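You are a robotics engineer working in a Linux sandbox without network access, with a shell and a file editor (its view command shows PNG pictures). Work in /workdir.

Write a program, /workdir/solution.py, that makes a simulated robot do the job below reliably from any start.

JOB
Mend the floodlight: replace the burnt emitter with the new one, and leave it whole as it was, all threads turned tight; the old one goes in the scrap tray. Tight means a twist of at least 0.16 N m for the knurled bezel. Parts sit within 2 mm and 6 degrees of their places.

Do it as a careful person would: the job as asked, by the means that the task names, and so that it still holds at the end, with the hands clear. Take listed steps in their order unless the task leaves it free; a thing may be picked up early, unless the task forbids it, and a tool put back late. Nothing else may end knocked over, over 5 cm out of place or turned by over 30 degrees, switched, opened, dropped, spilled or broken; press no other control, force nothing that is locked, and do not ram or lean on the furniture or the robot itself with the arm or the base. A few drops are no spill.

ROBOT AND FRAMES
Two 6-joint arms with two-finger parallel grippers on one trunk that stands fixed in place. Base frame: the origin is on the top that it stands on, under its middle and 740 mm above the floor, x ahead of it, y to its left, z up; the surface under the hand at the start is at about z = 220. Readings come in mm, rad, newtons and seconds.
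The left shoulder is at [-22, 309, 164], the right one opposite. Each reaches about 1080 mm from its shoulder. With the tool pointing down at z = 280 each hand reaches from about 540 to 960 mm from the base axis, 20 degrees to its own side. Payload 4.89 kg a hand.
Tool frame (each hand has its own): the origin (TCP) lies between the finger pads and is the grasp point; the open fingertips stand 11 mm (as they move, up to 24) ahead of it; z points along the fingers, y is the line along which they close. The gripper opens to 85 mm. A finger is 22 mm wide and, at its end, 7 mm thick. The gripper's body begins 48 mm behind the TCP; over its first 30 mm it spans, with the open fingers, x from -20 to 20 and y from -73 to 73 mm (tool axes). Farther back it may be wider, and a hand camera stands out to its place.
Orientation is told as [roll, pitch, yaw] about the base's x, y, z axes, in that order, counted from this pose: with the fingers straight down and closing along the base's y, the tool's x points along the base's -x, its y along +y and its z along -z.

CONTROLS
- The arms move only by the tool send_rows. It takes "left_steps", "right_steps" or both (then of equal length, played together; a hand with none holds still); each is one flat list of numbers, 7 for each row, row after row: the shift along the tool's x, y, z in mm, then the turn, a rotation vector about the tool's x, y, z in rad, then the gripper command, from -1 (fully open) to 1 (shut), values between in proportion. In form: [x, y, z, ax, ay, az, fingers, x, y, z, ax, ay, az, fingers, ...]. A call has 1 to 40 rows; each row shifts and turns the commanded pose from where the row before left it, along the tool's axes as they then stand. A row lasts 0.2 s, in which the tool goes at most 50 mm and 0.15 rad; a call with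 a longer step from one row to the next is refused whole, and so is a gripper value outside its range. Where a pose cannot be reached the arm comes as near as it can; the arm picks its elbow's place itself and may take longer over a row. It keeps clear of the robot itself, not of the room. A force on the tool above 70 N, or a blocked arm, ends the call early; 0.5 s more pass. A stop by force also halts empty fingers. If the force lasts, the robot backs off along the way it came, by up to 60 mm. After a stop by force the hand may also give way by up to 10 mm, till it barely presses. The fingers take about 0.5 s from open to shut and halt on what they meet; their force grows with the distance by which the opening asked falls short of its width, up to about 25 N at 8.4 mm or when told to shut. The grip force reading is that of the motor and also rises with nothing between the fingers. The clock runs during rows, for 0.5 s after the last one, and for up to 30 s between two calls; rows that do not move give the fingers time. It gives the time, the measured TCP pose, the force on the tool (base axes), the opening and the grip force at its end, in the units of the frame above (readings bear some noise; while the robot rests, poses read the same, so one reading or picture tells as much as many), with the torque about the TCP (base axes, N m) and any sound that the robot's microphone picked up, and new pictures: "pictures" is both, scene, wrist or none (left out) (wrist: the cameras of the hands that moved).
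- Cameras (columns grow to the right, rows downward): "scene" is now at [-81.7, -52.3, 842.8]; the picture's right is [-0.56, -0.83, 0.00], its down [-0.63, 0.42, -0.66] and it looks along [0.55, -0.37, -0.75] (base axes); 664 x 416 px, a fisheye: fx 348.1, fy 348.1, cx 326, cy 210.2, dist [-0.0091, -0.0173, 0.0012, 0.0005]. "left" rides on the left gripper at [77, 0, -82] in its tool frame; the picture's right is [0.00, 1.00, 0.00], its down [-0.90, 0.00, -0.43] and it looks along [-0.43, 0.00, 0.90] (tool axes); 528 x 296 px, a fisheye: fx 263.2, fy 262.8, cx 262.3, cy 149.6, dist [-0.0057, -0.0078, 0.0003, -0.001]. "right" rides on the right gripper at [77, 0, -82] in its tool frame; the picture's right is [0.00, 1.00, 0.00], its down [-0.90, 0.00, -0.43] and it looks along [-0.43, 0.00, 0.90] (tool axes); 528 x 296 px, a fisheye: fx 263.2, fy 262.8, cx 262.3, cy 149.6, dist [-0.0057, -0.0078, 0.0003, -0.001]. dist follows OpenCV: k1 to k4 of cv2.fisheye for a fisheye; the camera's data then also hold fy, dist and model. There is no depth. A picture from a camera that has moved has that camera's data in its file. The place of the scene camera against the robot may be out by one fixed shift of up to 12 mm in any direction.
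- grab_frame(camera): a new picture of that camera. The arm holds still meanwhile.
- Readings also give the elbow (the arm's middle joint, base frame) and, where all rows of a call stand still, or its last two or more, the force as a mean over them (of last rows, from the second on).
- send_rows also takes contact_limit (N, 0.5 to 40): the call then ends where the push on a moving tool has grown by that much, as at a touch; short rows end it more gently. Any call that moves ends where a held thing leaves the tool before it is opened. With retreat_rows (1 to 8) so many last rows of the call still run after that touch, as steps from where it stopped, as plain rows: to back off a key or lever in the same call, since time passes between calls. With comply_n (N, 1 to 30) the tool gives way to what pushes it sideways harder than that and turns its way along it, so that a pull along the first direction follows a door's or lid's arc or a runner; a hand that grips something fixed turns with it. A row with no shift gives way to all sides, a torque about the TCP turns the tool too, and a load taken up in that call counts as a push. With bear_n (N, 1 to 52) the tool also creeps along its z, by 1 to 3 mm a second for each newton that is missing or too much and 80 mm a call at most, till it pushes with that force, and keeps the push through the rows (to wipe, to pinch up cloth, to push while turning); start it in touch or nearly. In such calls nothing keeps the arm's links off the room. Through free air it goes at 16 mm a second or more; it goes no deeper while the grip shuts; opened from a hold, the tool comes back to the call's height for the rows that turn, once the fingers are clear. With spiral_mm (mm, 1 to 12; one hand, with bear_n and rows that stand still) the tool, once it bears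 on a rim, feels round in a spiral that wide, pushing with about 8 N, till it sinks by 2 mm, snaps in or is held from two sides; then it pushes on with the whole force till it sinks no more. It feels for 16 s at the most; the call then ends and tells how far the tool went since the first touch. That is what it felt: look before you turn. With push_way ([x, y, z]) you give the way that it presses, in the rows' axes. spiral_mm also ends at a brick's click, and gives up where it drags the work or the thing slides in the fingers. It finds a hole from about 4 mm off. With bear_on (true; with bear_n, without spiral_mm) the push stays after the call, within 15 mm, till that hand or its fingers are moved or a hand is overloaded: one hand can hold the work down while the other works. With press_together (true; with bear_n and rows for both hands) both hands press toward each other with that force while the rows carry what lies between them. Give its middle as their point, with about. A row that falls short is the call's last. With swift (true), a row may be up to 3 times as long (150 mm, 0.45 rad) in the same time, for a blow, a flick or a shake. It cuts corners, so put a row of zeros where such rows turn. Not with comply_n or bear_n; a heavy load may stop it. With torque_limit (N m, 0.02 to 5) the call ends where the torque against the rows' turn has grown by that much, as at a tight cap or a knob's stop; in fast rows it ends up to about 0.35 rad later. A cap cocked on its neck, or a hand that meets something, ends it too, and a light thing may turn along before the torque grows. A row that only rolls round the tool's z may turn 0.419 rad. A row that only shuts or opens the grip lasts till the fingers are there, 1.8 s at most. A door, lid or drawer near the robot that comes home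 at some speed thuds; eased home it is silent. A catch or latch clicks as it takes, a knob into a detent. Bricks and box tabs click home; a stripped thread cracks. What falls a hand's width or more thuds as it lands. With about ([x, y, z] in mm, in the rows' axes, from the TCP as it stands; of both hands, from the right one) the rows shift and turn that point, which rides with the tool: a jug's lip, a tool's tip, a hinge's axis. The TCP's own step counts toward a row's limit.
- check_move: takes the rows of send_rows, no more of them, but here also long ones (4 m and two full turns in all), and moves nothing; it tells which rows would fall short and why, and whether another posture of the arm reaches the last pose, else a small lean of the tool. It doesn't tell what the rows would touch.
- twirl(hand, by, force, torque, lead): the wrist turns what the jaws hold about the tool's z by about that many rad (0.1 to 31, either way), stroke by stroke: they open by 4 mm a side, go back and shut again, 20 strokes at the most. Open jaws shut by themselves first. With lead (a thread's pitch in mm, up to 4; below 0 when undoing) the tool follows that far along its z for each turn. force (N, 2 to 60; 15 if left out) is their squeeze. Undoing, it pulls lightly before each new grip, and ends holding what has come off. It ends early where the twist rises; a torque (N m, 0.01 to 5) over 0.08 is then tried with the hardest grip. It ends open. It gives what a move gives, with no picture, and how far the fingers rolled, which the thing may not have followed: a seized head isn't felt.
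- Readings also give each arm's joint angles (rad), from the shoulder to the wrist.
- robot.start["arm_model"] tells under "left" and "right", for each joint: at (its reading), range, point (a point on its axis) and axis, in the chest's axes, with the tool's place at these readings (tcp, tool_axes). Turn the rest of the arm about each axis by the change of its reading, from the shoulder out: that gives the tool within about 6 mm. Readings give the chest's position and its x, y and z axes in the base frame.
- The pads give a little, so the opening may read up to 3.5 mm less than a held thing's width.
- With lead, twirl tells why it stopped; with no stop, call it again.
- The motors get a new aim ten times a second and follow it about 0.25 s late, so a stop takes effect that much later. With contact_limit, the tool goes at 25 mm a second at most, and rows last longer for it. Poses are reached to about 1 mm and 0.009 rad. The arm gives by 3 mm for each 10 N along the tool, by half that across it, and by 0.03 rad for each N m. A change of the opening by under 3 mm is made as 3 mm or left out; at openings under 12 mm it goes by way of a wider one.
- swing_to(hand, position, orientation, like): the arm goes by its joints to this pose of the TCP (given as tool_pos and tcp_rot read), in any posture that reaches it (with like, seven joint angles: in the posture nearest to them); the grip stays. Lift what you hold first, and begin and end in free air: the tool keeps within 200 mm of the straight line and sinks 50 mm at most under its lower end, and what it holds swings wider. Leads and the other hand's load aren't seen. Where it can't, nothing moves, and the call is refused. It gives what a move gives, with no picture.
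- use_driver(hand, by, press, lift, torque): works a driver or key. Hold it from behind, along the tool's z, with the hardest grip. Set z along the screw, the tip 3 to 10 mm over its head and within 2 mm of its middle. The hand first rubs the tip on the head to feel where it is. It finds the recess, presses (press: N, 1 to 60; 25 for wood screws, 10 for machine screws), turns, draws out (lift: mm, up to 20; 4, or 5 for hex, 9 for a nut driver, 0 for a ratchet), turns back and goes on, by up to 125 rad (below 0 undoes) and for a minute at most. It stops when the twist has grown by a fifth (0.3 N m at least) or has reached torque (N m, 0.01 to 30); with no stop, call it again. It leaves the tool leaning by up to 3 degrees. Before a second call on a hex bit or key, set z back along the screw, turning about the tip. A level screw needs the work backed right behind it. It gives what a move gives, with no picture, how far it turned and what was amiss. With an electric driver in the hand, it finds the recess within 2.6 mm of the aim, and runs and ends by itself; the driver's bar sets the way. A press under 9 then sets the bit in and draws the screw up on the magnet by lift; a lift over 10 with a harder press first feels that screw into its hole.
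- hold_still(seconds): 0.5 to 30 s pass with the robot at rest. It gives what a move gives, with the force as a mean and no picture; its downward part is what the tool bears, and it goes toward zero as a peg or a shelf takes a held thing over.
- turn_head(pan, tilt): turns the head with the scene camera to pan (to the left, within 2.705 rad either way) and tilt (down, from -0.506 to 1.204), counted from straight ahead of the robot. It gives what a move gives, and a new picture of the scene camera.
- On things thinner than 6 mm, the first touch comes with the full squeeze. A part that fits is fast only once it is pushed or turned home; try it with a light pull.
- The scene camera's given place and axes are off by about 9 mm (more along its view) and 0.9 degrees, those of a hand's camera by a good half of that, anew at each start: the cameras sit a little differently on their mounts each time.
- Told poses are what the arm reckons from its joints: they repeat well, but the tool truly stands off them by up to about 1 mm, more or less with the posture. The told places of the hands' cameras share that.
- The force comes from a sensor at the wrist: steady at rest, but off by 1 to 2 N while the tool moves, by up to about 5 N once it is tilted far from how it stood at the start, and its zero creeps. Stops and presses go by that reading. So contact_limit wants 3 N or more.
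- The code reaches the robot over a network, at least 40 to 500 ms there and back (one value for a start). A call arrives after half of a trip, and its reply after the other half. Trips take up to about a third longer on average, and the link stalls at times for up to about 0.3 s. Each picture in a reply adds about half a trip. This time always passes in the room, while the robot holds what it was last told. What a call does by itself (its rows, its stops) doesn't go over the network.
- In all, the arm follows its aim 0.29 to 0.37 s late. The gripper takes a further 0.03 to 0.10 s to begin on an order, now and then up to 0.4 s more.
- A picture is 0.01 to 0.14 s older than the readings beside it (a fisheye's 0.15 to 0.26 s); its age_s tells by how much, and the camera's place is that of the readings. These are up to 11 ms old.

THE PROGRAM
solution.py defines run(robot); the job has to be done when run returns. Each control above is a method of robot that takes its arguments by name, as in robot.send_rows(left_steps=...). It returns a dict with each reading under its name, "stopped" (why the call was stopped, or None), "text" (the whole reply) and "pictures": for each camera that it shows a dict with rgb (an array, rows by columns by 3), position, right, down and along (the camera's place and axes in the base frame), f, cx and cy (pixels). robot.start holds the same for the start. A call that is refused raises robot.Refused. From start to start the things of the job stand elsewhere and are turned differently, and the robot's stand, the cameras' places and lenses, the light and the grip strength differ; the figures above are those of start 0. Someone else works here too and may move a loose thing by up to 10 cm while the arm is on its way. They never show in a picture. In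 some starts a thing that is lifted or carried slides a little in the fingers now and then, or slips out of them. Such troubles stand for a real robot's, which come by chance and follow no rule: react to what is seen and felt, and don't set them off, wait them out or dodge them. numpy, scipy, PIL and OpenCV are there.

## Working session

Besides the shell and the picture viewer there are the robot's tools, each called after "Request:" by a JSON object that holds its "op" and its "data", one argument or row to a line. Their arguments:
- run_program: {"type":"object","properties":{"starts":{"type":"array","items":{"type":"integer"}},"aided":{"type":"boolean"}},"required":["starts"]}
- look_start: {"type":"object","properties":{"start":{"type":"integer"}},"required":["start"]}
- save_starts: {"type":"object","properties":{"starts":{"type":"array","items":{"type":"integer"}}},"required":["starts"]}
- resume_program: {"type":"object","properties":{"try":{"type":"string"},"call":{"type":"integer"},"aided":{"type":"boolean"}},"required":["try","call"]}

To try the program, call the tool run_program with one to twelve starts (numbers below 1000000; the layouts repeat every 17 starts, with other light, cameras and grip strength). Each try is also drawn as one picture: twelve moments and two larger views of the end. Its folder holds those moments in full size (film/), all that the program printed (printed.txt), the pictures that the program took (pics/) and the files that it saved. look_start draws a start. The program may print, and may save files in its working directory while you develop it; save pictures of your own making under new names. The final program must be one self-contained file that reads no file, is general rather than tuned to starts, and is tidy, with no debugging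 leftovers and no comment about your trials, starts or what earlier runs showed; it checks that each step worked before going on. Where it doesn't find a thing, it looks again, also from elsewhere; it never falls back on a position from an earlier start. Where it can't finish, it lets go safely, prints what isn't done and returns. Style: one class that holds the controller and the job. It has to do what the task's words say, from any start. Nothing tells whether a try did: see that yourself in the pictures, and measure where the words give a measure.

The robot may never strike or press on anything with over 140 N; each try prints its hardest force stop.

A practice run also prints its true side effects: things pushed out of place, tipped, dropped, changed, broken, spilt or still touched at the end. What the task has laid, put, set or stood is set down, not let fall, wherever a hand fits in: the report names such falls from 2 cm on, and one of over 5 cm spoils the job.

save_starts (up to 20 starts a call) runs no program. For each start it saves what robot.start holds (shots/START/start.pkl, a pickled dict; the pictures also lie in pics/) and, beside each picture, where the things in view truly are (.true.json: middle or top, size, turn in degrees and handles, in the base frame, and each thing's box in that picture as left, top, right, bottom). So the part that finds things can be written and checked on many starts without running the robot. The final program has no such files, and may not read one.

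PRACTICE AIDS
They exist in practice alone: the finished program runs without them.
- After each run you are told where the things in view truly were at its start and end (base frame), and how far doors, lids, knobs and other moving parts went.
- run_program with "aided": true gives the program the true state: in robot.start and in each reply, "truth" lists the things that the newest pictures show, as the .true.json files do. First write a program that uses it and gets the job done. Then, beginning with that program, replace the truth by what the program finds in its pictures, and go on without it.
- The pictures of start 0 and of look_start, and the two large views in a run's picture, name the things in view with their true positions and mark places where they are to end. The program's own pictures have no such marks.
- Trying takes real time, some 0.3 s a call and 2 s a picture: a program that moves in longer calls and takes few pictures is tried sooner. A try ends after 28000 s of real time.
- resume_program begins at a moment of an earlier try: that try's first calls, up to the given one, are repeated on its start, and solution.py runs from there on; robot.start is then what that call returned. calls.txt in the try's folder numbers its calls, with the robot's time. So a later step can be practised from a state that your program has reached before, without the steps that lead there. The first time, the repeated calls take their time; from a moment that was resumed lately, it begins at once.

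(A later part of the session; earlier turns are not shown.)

Request:
{"op": "run_program", "data": {
  "starts": [120,121,122,123,124,125,126]
}}

```text
start 120: the program ran to its end; ended at 1123 s after 697 calls; force stops 0; side effects: none; picture: runs/090_start120/film.png
truly, at the start (base frame, mm): floodlight housing middle [232.0, -243.0, 39.0], turned -96.0 degrees; emitter middle [95.0, -179.0, 8.0], turned -178.0 degrees; lens plate middle [232.0, -243.0, 78.0], turned -96.0 degrees; knurled bezel middle [232.0, -243.0, 72.0], turned -96.0 degrees; burnt emitter middle [232.0, -243.0, 77.0], turned -96.0 degrees; flood scrap top [220.0, -392.0, 4.0], turned -83.0 degrees; leaflet middle [465.0, -163.0, 133.0], turned -90.0 degrees; ribbed block middle [248.0, -30.0, 8.0], turned -90.0 degrees; ribbed block middle [138.0, -30.0, 8.0], turned -90.0 degrees; leaflet middle [487.0, 290.0, 133.0], turned -90.0 degrees; top tool cabinet drawer middle [251.0, -900.0, 132.0], slid to 0.0 (shut 0.0, open 375.0)
truly, at the end (base frame, mm): floodlight housing middle [235.0, -247.0, 39.0], turned -102.0 degrees; emitter middle [235.0, -247.0, 76.0], turned -102.0 degrees; lens plate middle [235.0, -247.0, 77.0], turned -102.0 degrees; knurled bezel middle [235.0, -247.0, 71.0], turned 148.0 degrees; burnt emitter middle [224.0, -391.0, 12.0], turned -115.0 degrees; flood scrap top [220.0, -392.0, 4.0], turned -83.0 degrees; scrap tray middle [220.0, -392.0, 14.0], turned -83.0 degrees; leaflet middle [467.0, -163.0, 133.0], turned -90.0 degrees; ribbed block middle [248.0, -30.0, 8.0], turned -90.0 degrees; ribbed block middle [138.0, -30.0, 8.0], turned -90.0 degrees; white keypad middle [28.0, -105.0, 8.0], turned -89.0 degrees
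truly, parts that move: top tool cabinet drawer slides from 0 (shut) to 375 (open) mm: 0 at the start, 0 to 0 on the way, 0 at the end
Trouble: the bezel slipped out of the fingers.
Trouble: the fingers met something on their way to the bezel.
Trouble: the bezel doesn't come tight on its seat.
The bezel took 0.47 N m.
The floodlight is mended.

start 121: the program ran to its end; ended at 807 s after 497 calls; force stops 0; side effects: none; picture: runs/090_start121/film.png
truly, at the start (base frame, mm): floodlight housing middle [158.0, -124.0, 39.0], turned -47.0 degrees; emitter middle [141.0, -277.0, 8.0], turned -3.0 degrees; lens plate middle [158.0, -124.0, 78.0], turned -47.0 degrees; knurled bezel middle [158.0, -124.0, 72.0], turned -47.0 degrees; burnt emitter middle [158.0, -124.0, 77.0], turned -47.0 degrees; flood scrap top [257.0, -415.0, 4.0], turned -99.0 degrees; leaflet middle [476.0, -194.0, 133.0], turned -90.0 degrees; top tool cabinet drawer middle [251.0, -900.0, 132.0], slid to 0.0 (shut 0.0, open 375.0); ribbed block middle [248.0, -30.0, 8.0], turned -90.0 degrees; scrap tray middle [257.0, -415.0, 14.0], turned -99.0 degrees; second tool cabinet drawer middle [251.0, -900.0, 39.0], slid to 0.0 (shut 0.0, open 375.0); ribbed block middle [138.0, -30.0, 8.0], turned -90.0 degrees; leaflet middle [487.0, 290.0, 133.0], turned -90.0 degrees
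truly, at the end (base frame, mm): floodlight housing middle [157.0, -128.0, 39.0], turned -46.0 degrees; emitter middle [157.0, -128.0, 76.0], turned -47.0 degrees; lens plate middle [157.0, -128.0, 77.0], turned -47.0 degrees; knurled bezel middle [157.0, -128.0, 71.0], turned -142.0 degrees; burnt emitter middle [259.0, -412.0, 12.0], turned -44.0 degrees; flood scrap top [257.0, -415.0, 4.0], turned -99.0 degrees; ribbed block middle [138.0, -30.0, 8.0], turned -90.0 degrees; white keypad middle [28.0, -105.0, 8.0], turned -89.0 degrees; ribbed block middle [248.0, -30.0, 8.0], turned -90.0 degrees; leaflet middle [476.0, -194.0, 133.0], turned -90.0 degrees; scrap tray middle [257.0, -415.0, 14.0], turned -99.0 degrees
truly, parts that move: top tool cabinet drawer slides from 0 (shut) to 375 (open) mm: 0 at the start, 0 to 0 on the way, 0 at the end; second tool cabinet drawer slides from 0 (shut) to 375 (open) mm: 0 at the start, 0 to 0 on the way, 0 at the end
The bezel took 0.50 N m.
The floodlight is mended.

start 122: the program ran to its end; ended at 885 s after 499 calls; force stops 0; side effects: none; picture: runs/090_start122/film.png
truly, at the start (base frame, mm): floodlight housing middle [177.0, -162.0, 39.0], turned -89.0 degrees; emitter middle [185.0, -282.0, 8.0], turned -73.0 degrees; lens plate middle [177.0, -162.0, 78.0], turned -89.0 degrees; knurled bezel middle [177.0, -162.0, 72.0], turned -89.0 degrees; burnt emitter middle [177.0, -162.0, 77.0], turned -89.0 degrees; flood scrap top [246.0, -416.0, 4.0], turned -87.0 degrees; leaflet middle [461.0, -281.0, 133.0], turned -91.0 degrees; leaflet middle [487.0, 290.0, 133.0], turned -90.0 degrees; ribbed block middle [248.0, -30.0, 8.0], turned -90.0 degrees; scrap tray middle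 [246.0, -416.0, 14.0], turned -87.0 degrees; top tool cabinet drawer middle [251.0, -900.0, 132.0], slid to 0.0 (shut 0.0, open 375.0); ribbed block middle [138.0, -30.0, 8.0], turned -90.0 degrees
truly, at the end (base frame, mm): floodlight housing middle [178.0, -164.0, 39.0], turned -94.0 degrees; emitter middle [179.0, -164.0, 76.0], turned -94.0 degrees; lens plate middle [178.0, -164.0, 77.0], turned -94.0 degrees; knurled bezel middle [178.0, -164.0, 71.0], turned 143.0 degrees; burnt emitter middle [248.0, -414.0, 12.0], turned -87.0 degrees; flood scrap top [246.0, -416.0, 4.0], turned -87.0 degrees; ribbed block middle [138.0, -30.0, 8.0], turned -90.0 degrees; ribbed block middle [248.0, -30.0, 8.0], turned -90.0 degrees; white keypad middle [28.0, -105.0, 8.0], turned -89.0 degrees; leaflet middle [461.0, -281.0, 133.0], turned -91.0 degrees; scrap tray middle [246.0, -416.0, 14.0], turned -87.0 degrees
truly, parts that move: top tool cabinet drawer slides from 0 (shut) to 375 (open) mm: 0 at the start, 0 to 0 on the way, 0 at the end
The bezel took 0.45 N m.
The floodlight is mended.

start 123: the program ran to its end; ended at 744 s after 444 calls; force stops 0; side effects: none; picture: runs/090_start123/film.png
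truly, at the start (base frame, mm): floodlight housing middle [147.0, -195.0, 39.0], turned -135.0 degrees; emitter middle [202.0, -16.0, 12.0], turned 119.0 degrees; lens plate middle [147.0, -195.0, 78.0], turned -135.0 degrees; knurled bezel middle [147.0, -195.0, 72.0], turned -135.0 degrees; burnt emitter middle [147.0, -195.0, 77.0], turned -135.0 degrees; flood scrap top [284.0, -414.0, 4.0], turned -90.0 degrees; leaflet middle [469.0, -186.0, 133.0], turned -89.0 degrees; ribbed block middle [245.0, 25.0, 8.0], turned -75.0 degrees; scrap tray middle [284.0, -414.0, 14.0], turned -90.0 degrees; leaflet middle [487.0, 290.0, 133.0], turned -90.0 degrees; ribbed block middle [138.0, -30.0, 8.0], turned -90.0 degrees
truly, at the end (base frame, mm): floodlight housing middle [150.0, -196.0, 39.0], turned -135.0 degrees; emitter middle [150.0, -196.0, 76.0], turned -135.0 degrees; lens plate middle [150.0, -197.0, 77.0], turned -135.0 degrees; knurled bezel middle [150.0, -196.0, 71.0], turned 135.0 degrees; burnt emitter middle [286.0, -411.0, 12.0], turned -134.0 degrees; flood scrap top [284.0, -414.0, 4.0], turned -90.0 degrees; white keypad middle [28.0, -105.0, 8.0], turned -89.0 degrees; ribbed block middle [138.0, -30.0, 8.0], turned -90.0 degrees; ribbed block middle [245.0, 25.0, 8.0], turned -74.0 degrees; scrap tray middle [284.0, -414.0, 14.0], turned -90.0 degrees; leaflet middle [469.0, -186.0, 133.0], turned -89.0 degrees
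truly, parts that move: brown mailer right inner wall turns from 90 (shut) to 0 (open) degrees: 0 at the start, 0 to 0 on the way, 0 at the end
The bezel took 0.47 N m.
The floodlight is mended.

start 124: the program ran to its end; ended at 852 s after 477 calls; force stops 0; side effects: none; picture: runs/090_start124/film.png
truly, at the start (base frame, mm): floodlight housing middle [129.0, -122.0, 39.0], turned -77.0 degrees; emitter middle [221.0, -53.0, 16.0], turned 27.0 degrees; lens plate middle [129.0, -122.0, 78.0], turned -77.0 degrees; knurled bezel middle [129.0, -122.0, 72.0], turned -77.0 degrees; flood scrap top [283.0, -250.0, 4.0], turned -86.0 degrees; leaflet middle [473.0, -241.0, 133.0], turned -90.0 degrees; leaflet middle [487.0, 290.0, 133.0], turned -90.0 degrees; ribbed block middle [234.0, -17.0, 8.0], turned -76.0 degrees; scrap tray middle [283.0, -250.0, 14.0], turned -86.0 degrees; top tool cabinet drawer middle [251.0, -900.0, 132.0], slid to 0.0 (shut 0.0, open 375.0); ribbed block middle [138.0, -30.0, 8.0], turned -90.0 degrees
truly, at the end (base frame, mm): floodlight housing middle [130.0, -127.0, 39.0], turned -78.0 degrees; emitter middle [130.0, -126.0, 76.0], turned -78.0 degrees; lens plate middle [130.0, -126.0, 77.0], turned -78.0 degrees; knurled bezel middle [130.0, -127.0, 71.0], turned 173.0 degrees; burnt emitter middle [287.0, -248.0, 12.0], turned -75.0 degrees; flood scrap top [283.0, -250.0, 4.0], turned -86.0 degrees; white keypad middle [28.0, -105.0, 8.0], turned -89.0 degrees; ribbed block middle [138.0, -30.0, 8.0], turned -90.0 degrees; ribbed block middle [233.0, -17.0, 8.0], turned -76.0 degrees; scrap tray middle [283.0, -250.0, 14.0], turned -86.0 degrees; leaflet middle [473.0, -241.0, 133.0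], turned -90.0 degrees
truly, parts that move: top tool cabinet drawer slides from 0 (shut) to 375 (open) mm: 0 at the start, 0 to 0 on the way, 0 at the end; brown mailer right inner wall turns from 90 (shut) to 0 (open) degrees: 0 at the start, 0 to 0 on the way, 0 at the end; brown mailer right back ear turns from 90 (shut) to 0 (open) degrees: 0 at the start, 0 to 0 on the way, 0 at the end
The bezel took 0.51 N m.
The floodlight is mended.

start 125: the program ran to its end; ended at 919 s after 572 calls; force stops 0; side effects: none; picture: runs/090_start125/film.png
truly, at the start (base frame, mm): floodlight housing middle [168.0, -324.0, 39.0], turned -80.0 degrees; emitter middle [115.0, -169.0, 8.0], turned -126.0 degrees; lens plate middle [168.0, -324.0, 78.0], turned -80.0 degrees; knurled bezel middle [168.0, -324.0, 72.0], turned -80.0 degrees; burnt emitter middle [168.0, -324.0, 77.0], turned -80.0 degrees; flood scrap top [286.0, -308.0, 4.0], turned -89.0 degrees; leaflet middle [477.0, -180.0, 133.0], turned -88.0 degrees; scrap tray middle [286.0, -308.0, 14.0], turned -89.0 degrees; ribbed block middle [248.0, -30.0, 8.0], turned -90.0 degrees; ribbed block middle [138.0, -30.0, 8.0], turned -90.0 degrees; white keypad middle [28.0, -105.0, 8.0], turned -89.0 degrees; leaflet middle [487.0, 290.0, 133.0], turned -90.0 degrees
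truly, at the end (base frame, mm): floodlight housing middle [176.0, -322.0, 39.0], turned -85.0 degrees; emitter middle [176.0, -323.0, 76.0], turned -86.0 degrees; lens plate middle [176.0, -323.0, 77.0], turned -86.0 degrees; knurled bezel middle [176.0, -322.0, 71.0], turned -123.0 degrees; burnt emitter middle [286.0, -307.0, 12.0], turned -79.0 degrees; flood scrap top [286.0, -308.0, 4.0], turned -89.0 degrees; scrap tray middle [286.0, -308.0, 14.0], turned -89.0 degrees; white keypad middle [28.0, -105.0, 8.0], turned -89.0 degrees; leaflet middle [477.0, -180.0, 133.0], turned -88.0 degrees; ribbed block middle [138.0, -30.0, 8.0], turned -90.0 degrees; ribbed block middle [248.0, -30.0, 8.0], turned -90.0 degrees
The bezel took 0.50 N m.
The floodlight is mended.

start 126: the program ran to its end; ended at 827 s after 461 calls; force stops 0; side effects: none; picture: runs/090_start126/film.png
truly, at the start (base frame, mm): floodlight housing middle [67.0, 105.0, 39.0], turned -113.0 degrees; emitter middle [144.0, -114.0, 12.0], turned -169.0 degrees; lens plate middle [67.0, 105.0, 78.0], turned -113.0 degrees; knurled bezel middle [67.0, 105.0, 72.0], turned -113.0 degrees; flood scrap top [172.0, -241.0, 4.0], turned 157.0 degrees; leaflet middle [487.0, 290.0, 133.0], turned -90.0 degrees; leaflet middle [451.0, -149.0, 133.0], turned -92.0 degrees; brown mailer right lid wing middle [280.0, 508.0, 2.0], turned to 0.0 degrees (shut 90.0, open 0.0); blue balun carton middle [208.0, 290.0, 8.0], turned -86.0 degrees; brown mailer tuck flap middle [365.0, 620.0, 2.0], turned to -0.0 degrees (shut 90.0, open 0.0); brown mailer right back ear middle [191.0, 500.0, 2.0], turned to 0.0 degrees (shut 90.0, open 0.0); brown mailer lid middle [280.0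, 620.0, 2.0], turned to -0.0 degrees (shut 90.0, open 0.0)
truly, at the end (base frame, mm): floodlight housing middle [65.0, 104.0, 39.0], turned -114.0 degrees; emitter middle [65.0, 103.0, 76.0], turned -114.0 degrees; lens plate middle [65.0, 103.0, 77.0], turned -115.0 degrees; knurled bezel middle [65.0, 104.0, 71.0], turned 137.0 degrees; burnt emitter middle [174.0, -243.0, 12.0], turned -113.0 degrees; flood scrap top [172.0, -241.0, 4.0], turned 157.0 degrees; ribbed block middle [138.0, -30.0, 8.0], turned -90.0 degrees; white keypad middle [28.0, -105.0, 8.0], turned -89.0 degrees; blue balun carton middle [208.0, 290.0, 8.0], turned -86.0 degrees; ribbed block middle [192.0, -106.0, 8.0], turned -100.0 degrees; brown mailer right inner wall middle [102.0, 415.0, 2.0], turned to 0.0 degrees (shut 90.0, open 0.0); scrap tray middle [172.0, -241.0, 14.0], turned 157.0 degrees
truly, parts that move: brown mailer right lid wing turns from 90 (shut) to 0 (open) degrees: 0 at the start, 0 to 0 on the way, 0 at the end; brown mailer tuck flap turns from 90 (shut) to 0 (open) degrees: -0 at the start, -0 to -0 on the way, -0 at the end; brown mailer right back ear turns from 90 (shut) to 0 (open) degrees: 0 at the start, 0 to 0 on the way, 0 at the end; brown mailer lid turns from 90 (shut) to 0 (open) degrees: -0 at the start, -0 to -0 on the way, -0 at the end; brown mailer right inner wall turns from 90 (shut) to 0 (open) degrees: 0 at the start, 0 to 0 on the way, 0 at the end; brown mailer right wall top turns from 90 (shut) to 0 (open) degrees: 0 at the start, 0 to 0 on the way, 0 at the end; brown mailer right outer wall turns from 90 (shut) to 0 (open) degrees: -0 at the start, -0 to -0 on the way, -0 at the end; brown mailer right front ear turns from 90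 (shut) to 0 (open) degrees: -0 at the start, -0 to -0 on the way, -0 at the end
The bezel took 0.45 N m.
The floodlight is mended.
```

```bash
cd /workdir; cmp solution.py runs/088_start110/solution.py && echo same file
```

```text
same file
```

View /workdir/runs/090_start120/film.png

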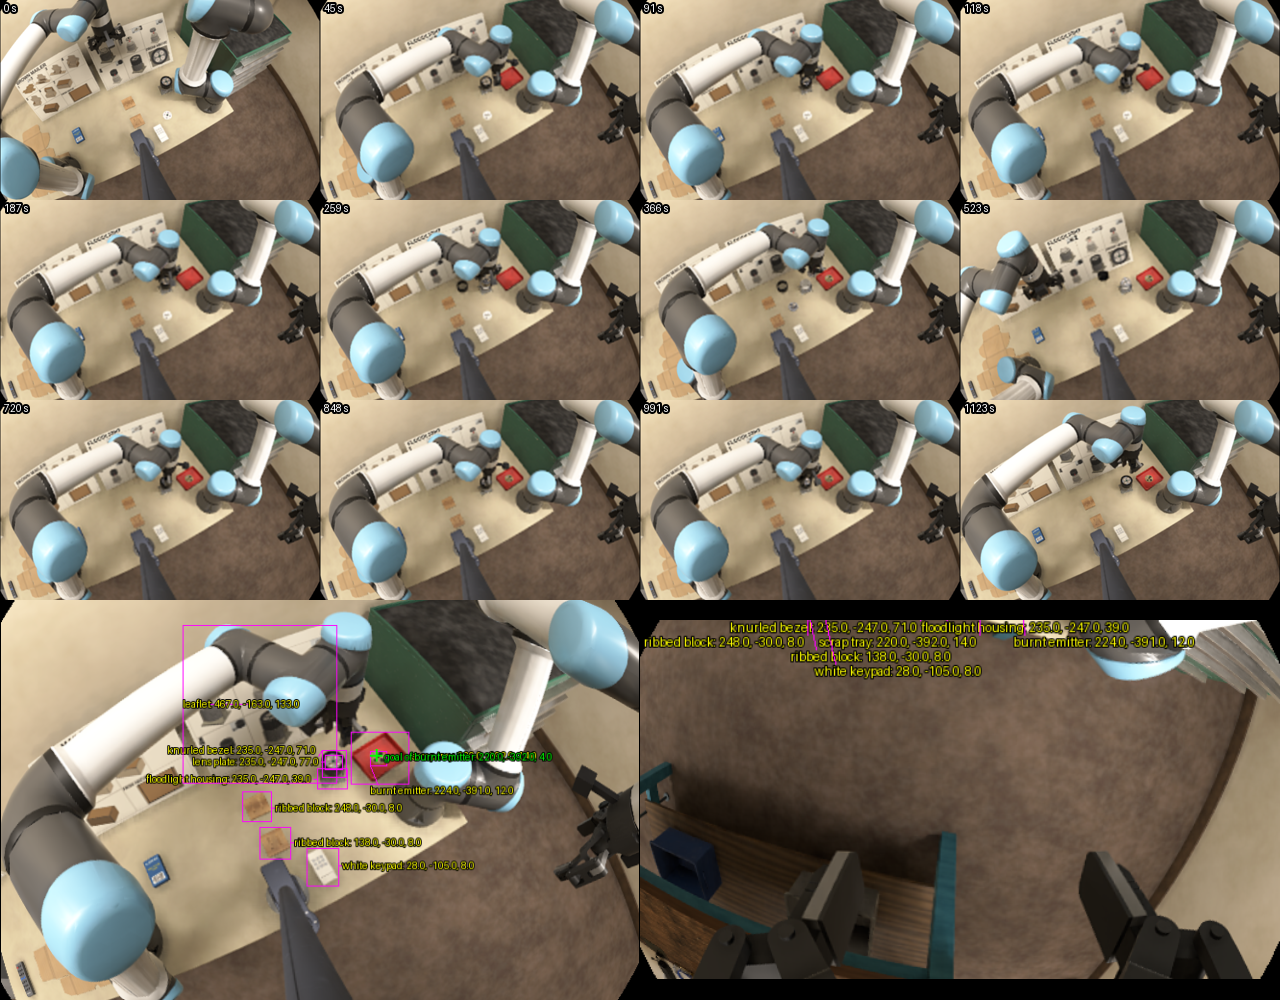

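```bash
cd /workdir; ls runs/090_start120/pics | wc -l; ls runs/090_start120/pics | head -5; ls runs/090_start120/film; head -c 600 runs/090_start120/calls.txt; grep -c . runs/090_start120/calls.txt; grep -n "DEV\|LOG\|pickle\|truth" solution.py | head
```

```text
238
000_left.json
000_left.png
000_right.json
000_right.png
000_scene.json
00_0s.png
01_45s.png
02_91s.png
03_118s.png
04_187s.png
05_259s.png
06_366s.png
07_523s.png
08_720s.png
09_848s.png
10_991s.png
11_1123s.png
1 2.9 s send_rows
2 11.5 s send_rows
3 12.4 s send_rows
4 12.5 s check_move
5 18.5 s send_rows
6 18.6 s grab_frame
7 18.7 s check_move
8 21.0 s send_rows
9 21.1 s grab_frame
10 21.2 s check_move
11 23.5 s send_rows
12 23.5 s grab_frame
13 24.2 s check_move
14 25.9 s send_rows
15 25.9 s grab_frame
16 26.4 s check_move
17 28.0 s send_rows
18 28.1 s grab_frame
19 28.2 s check_move
20 32.1 s send_rows
21 32.2 s grab_frame
22 32.4 s check_move
23 36.2 s send_rows
24 36.3 s grab_frame
25 36.5 s check_move
26 38.7 s send_rows
27 38.8 s grab_frame
28 39.0 s check_move
29 40.7 s send_rows
30 40.7 s gra697
```

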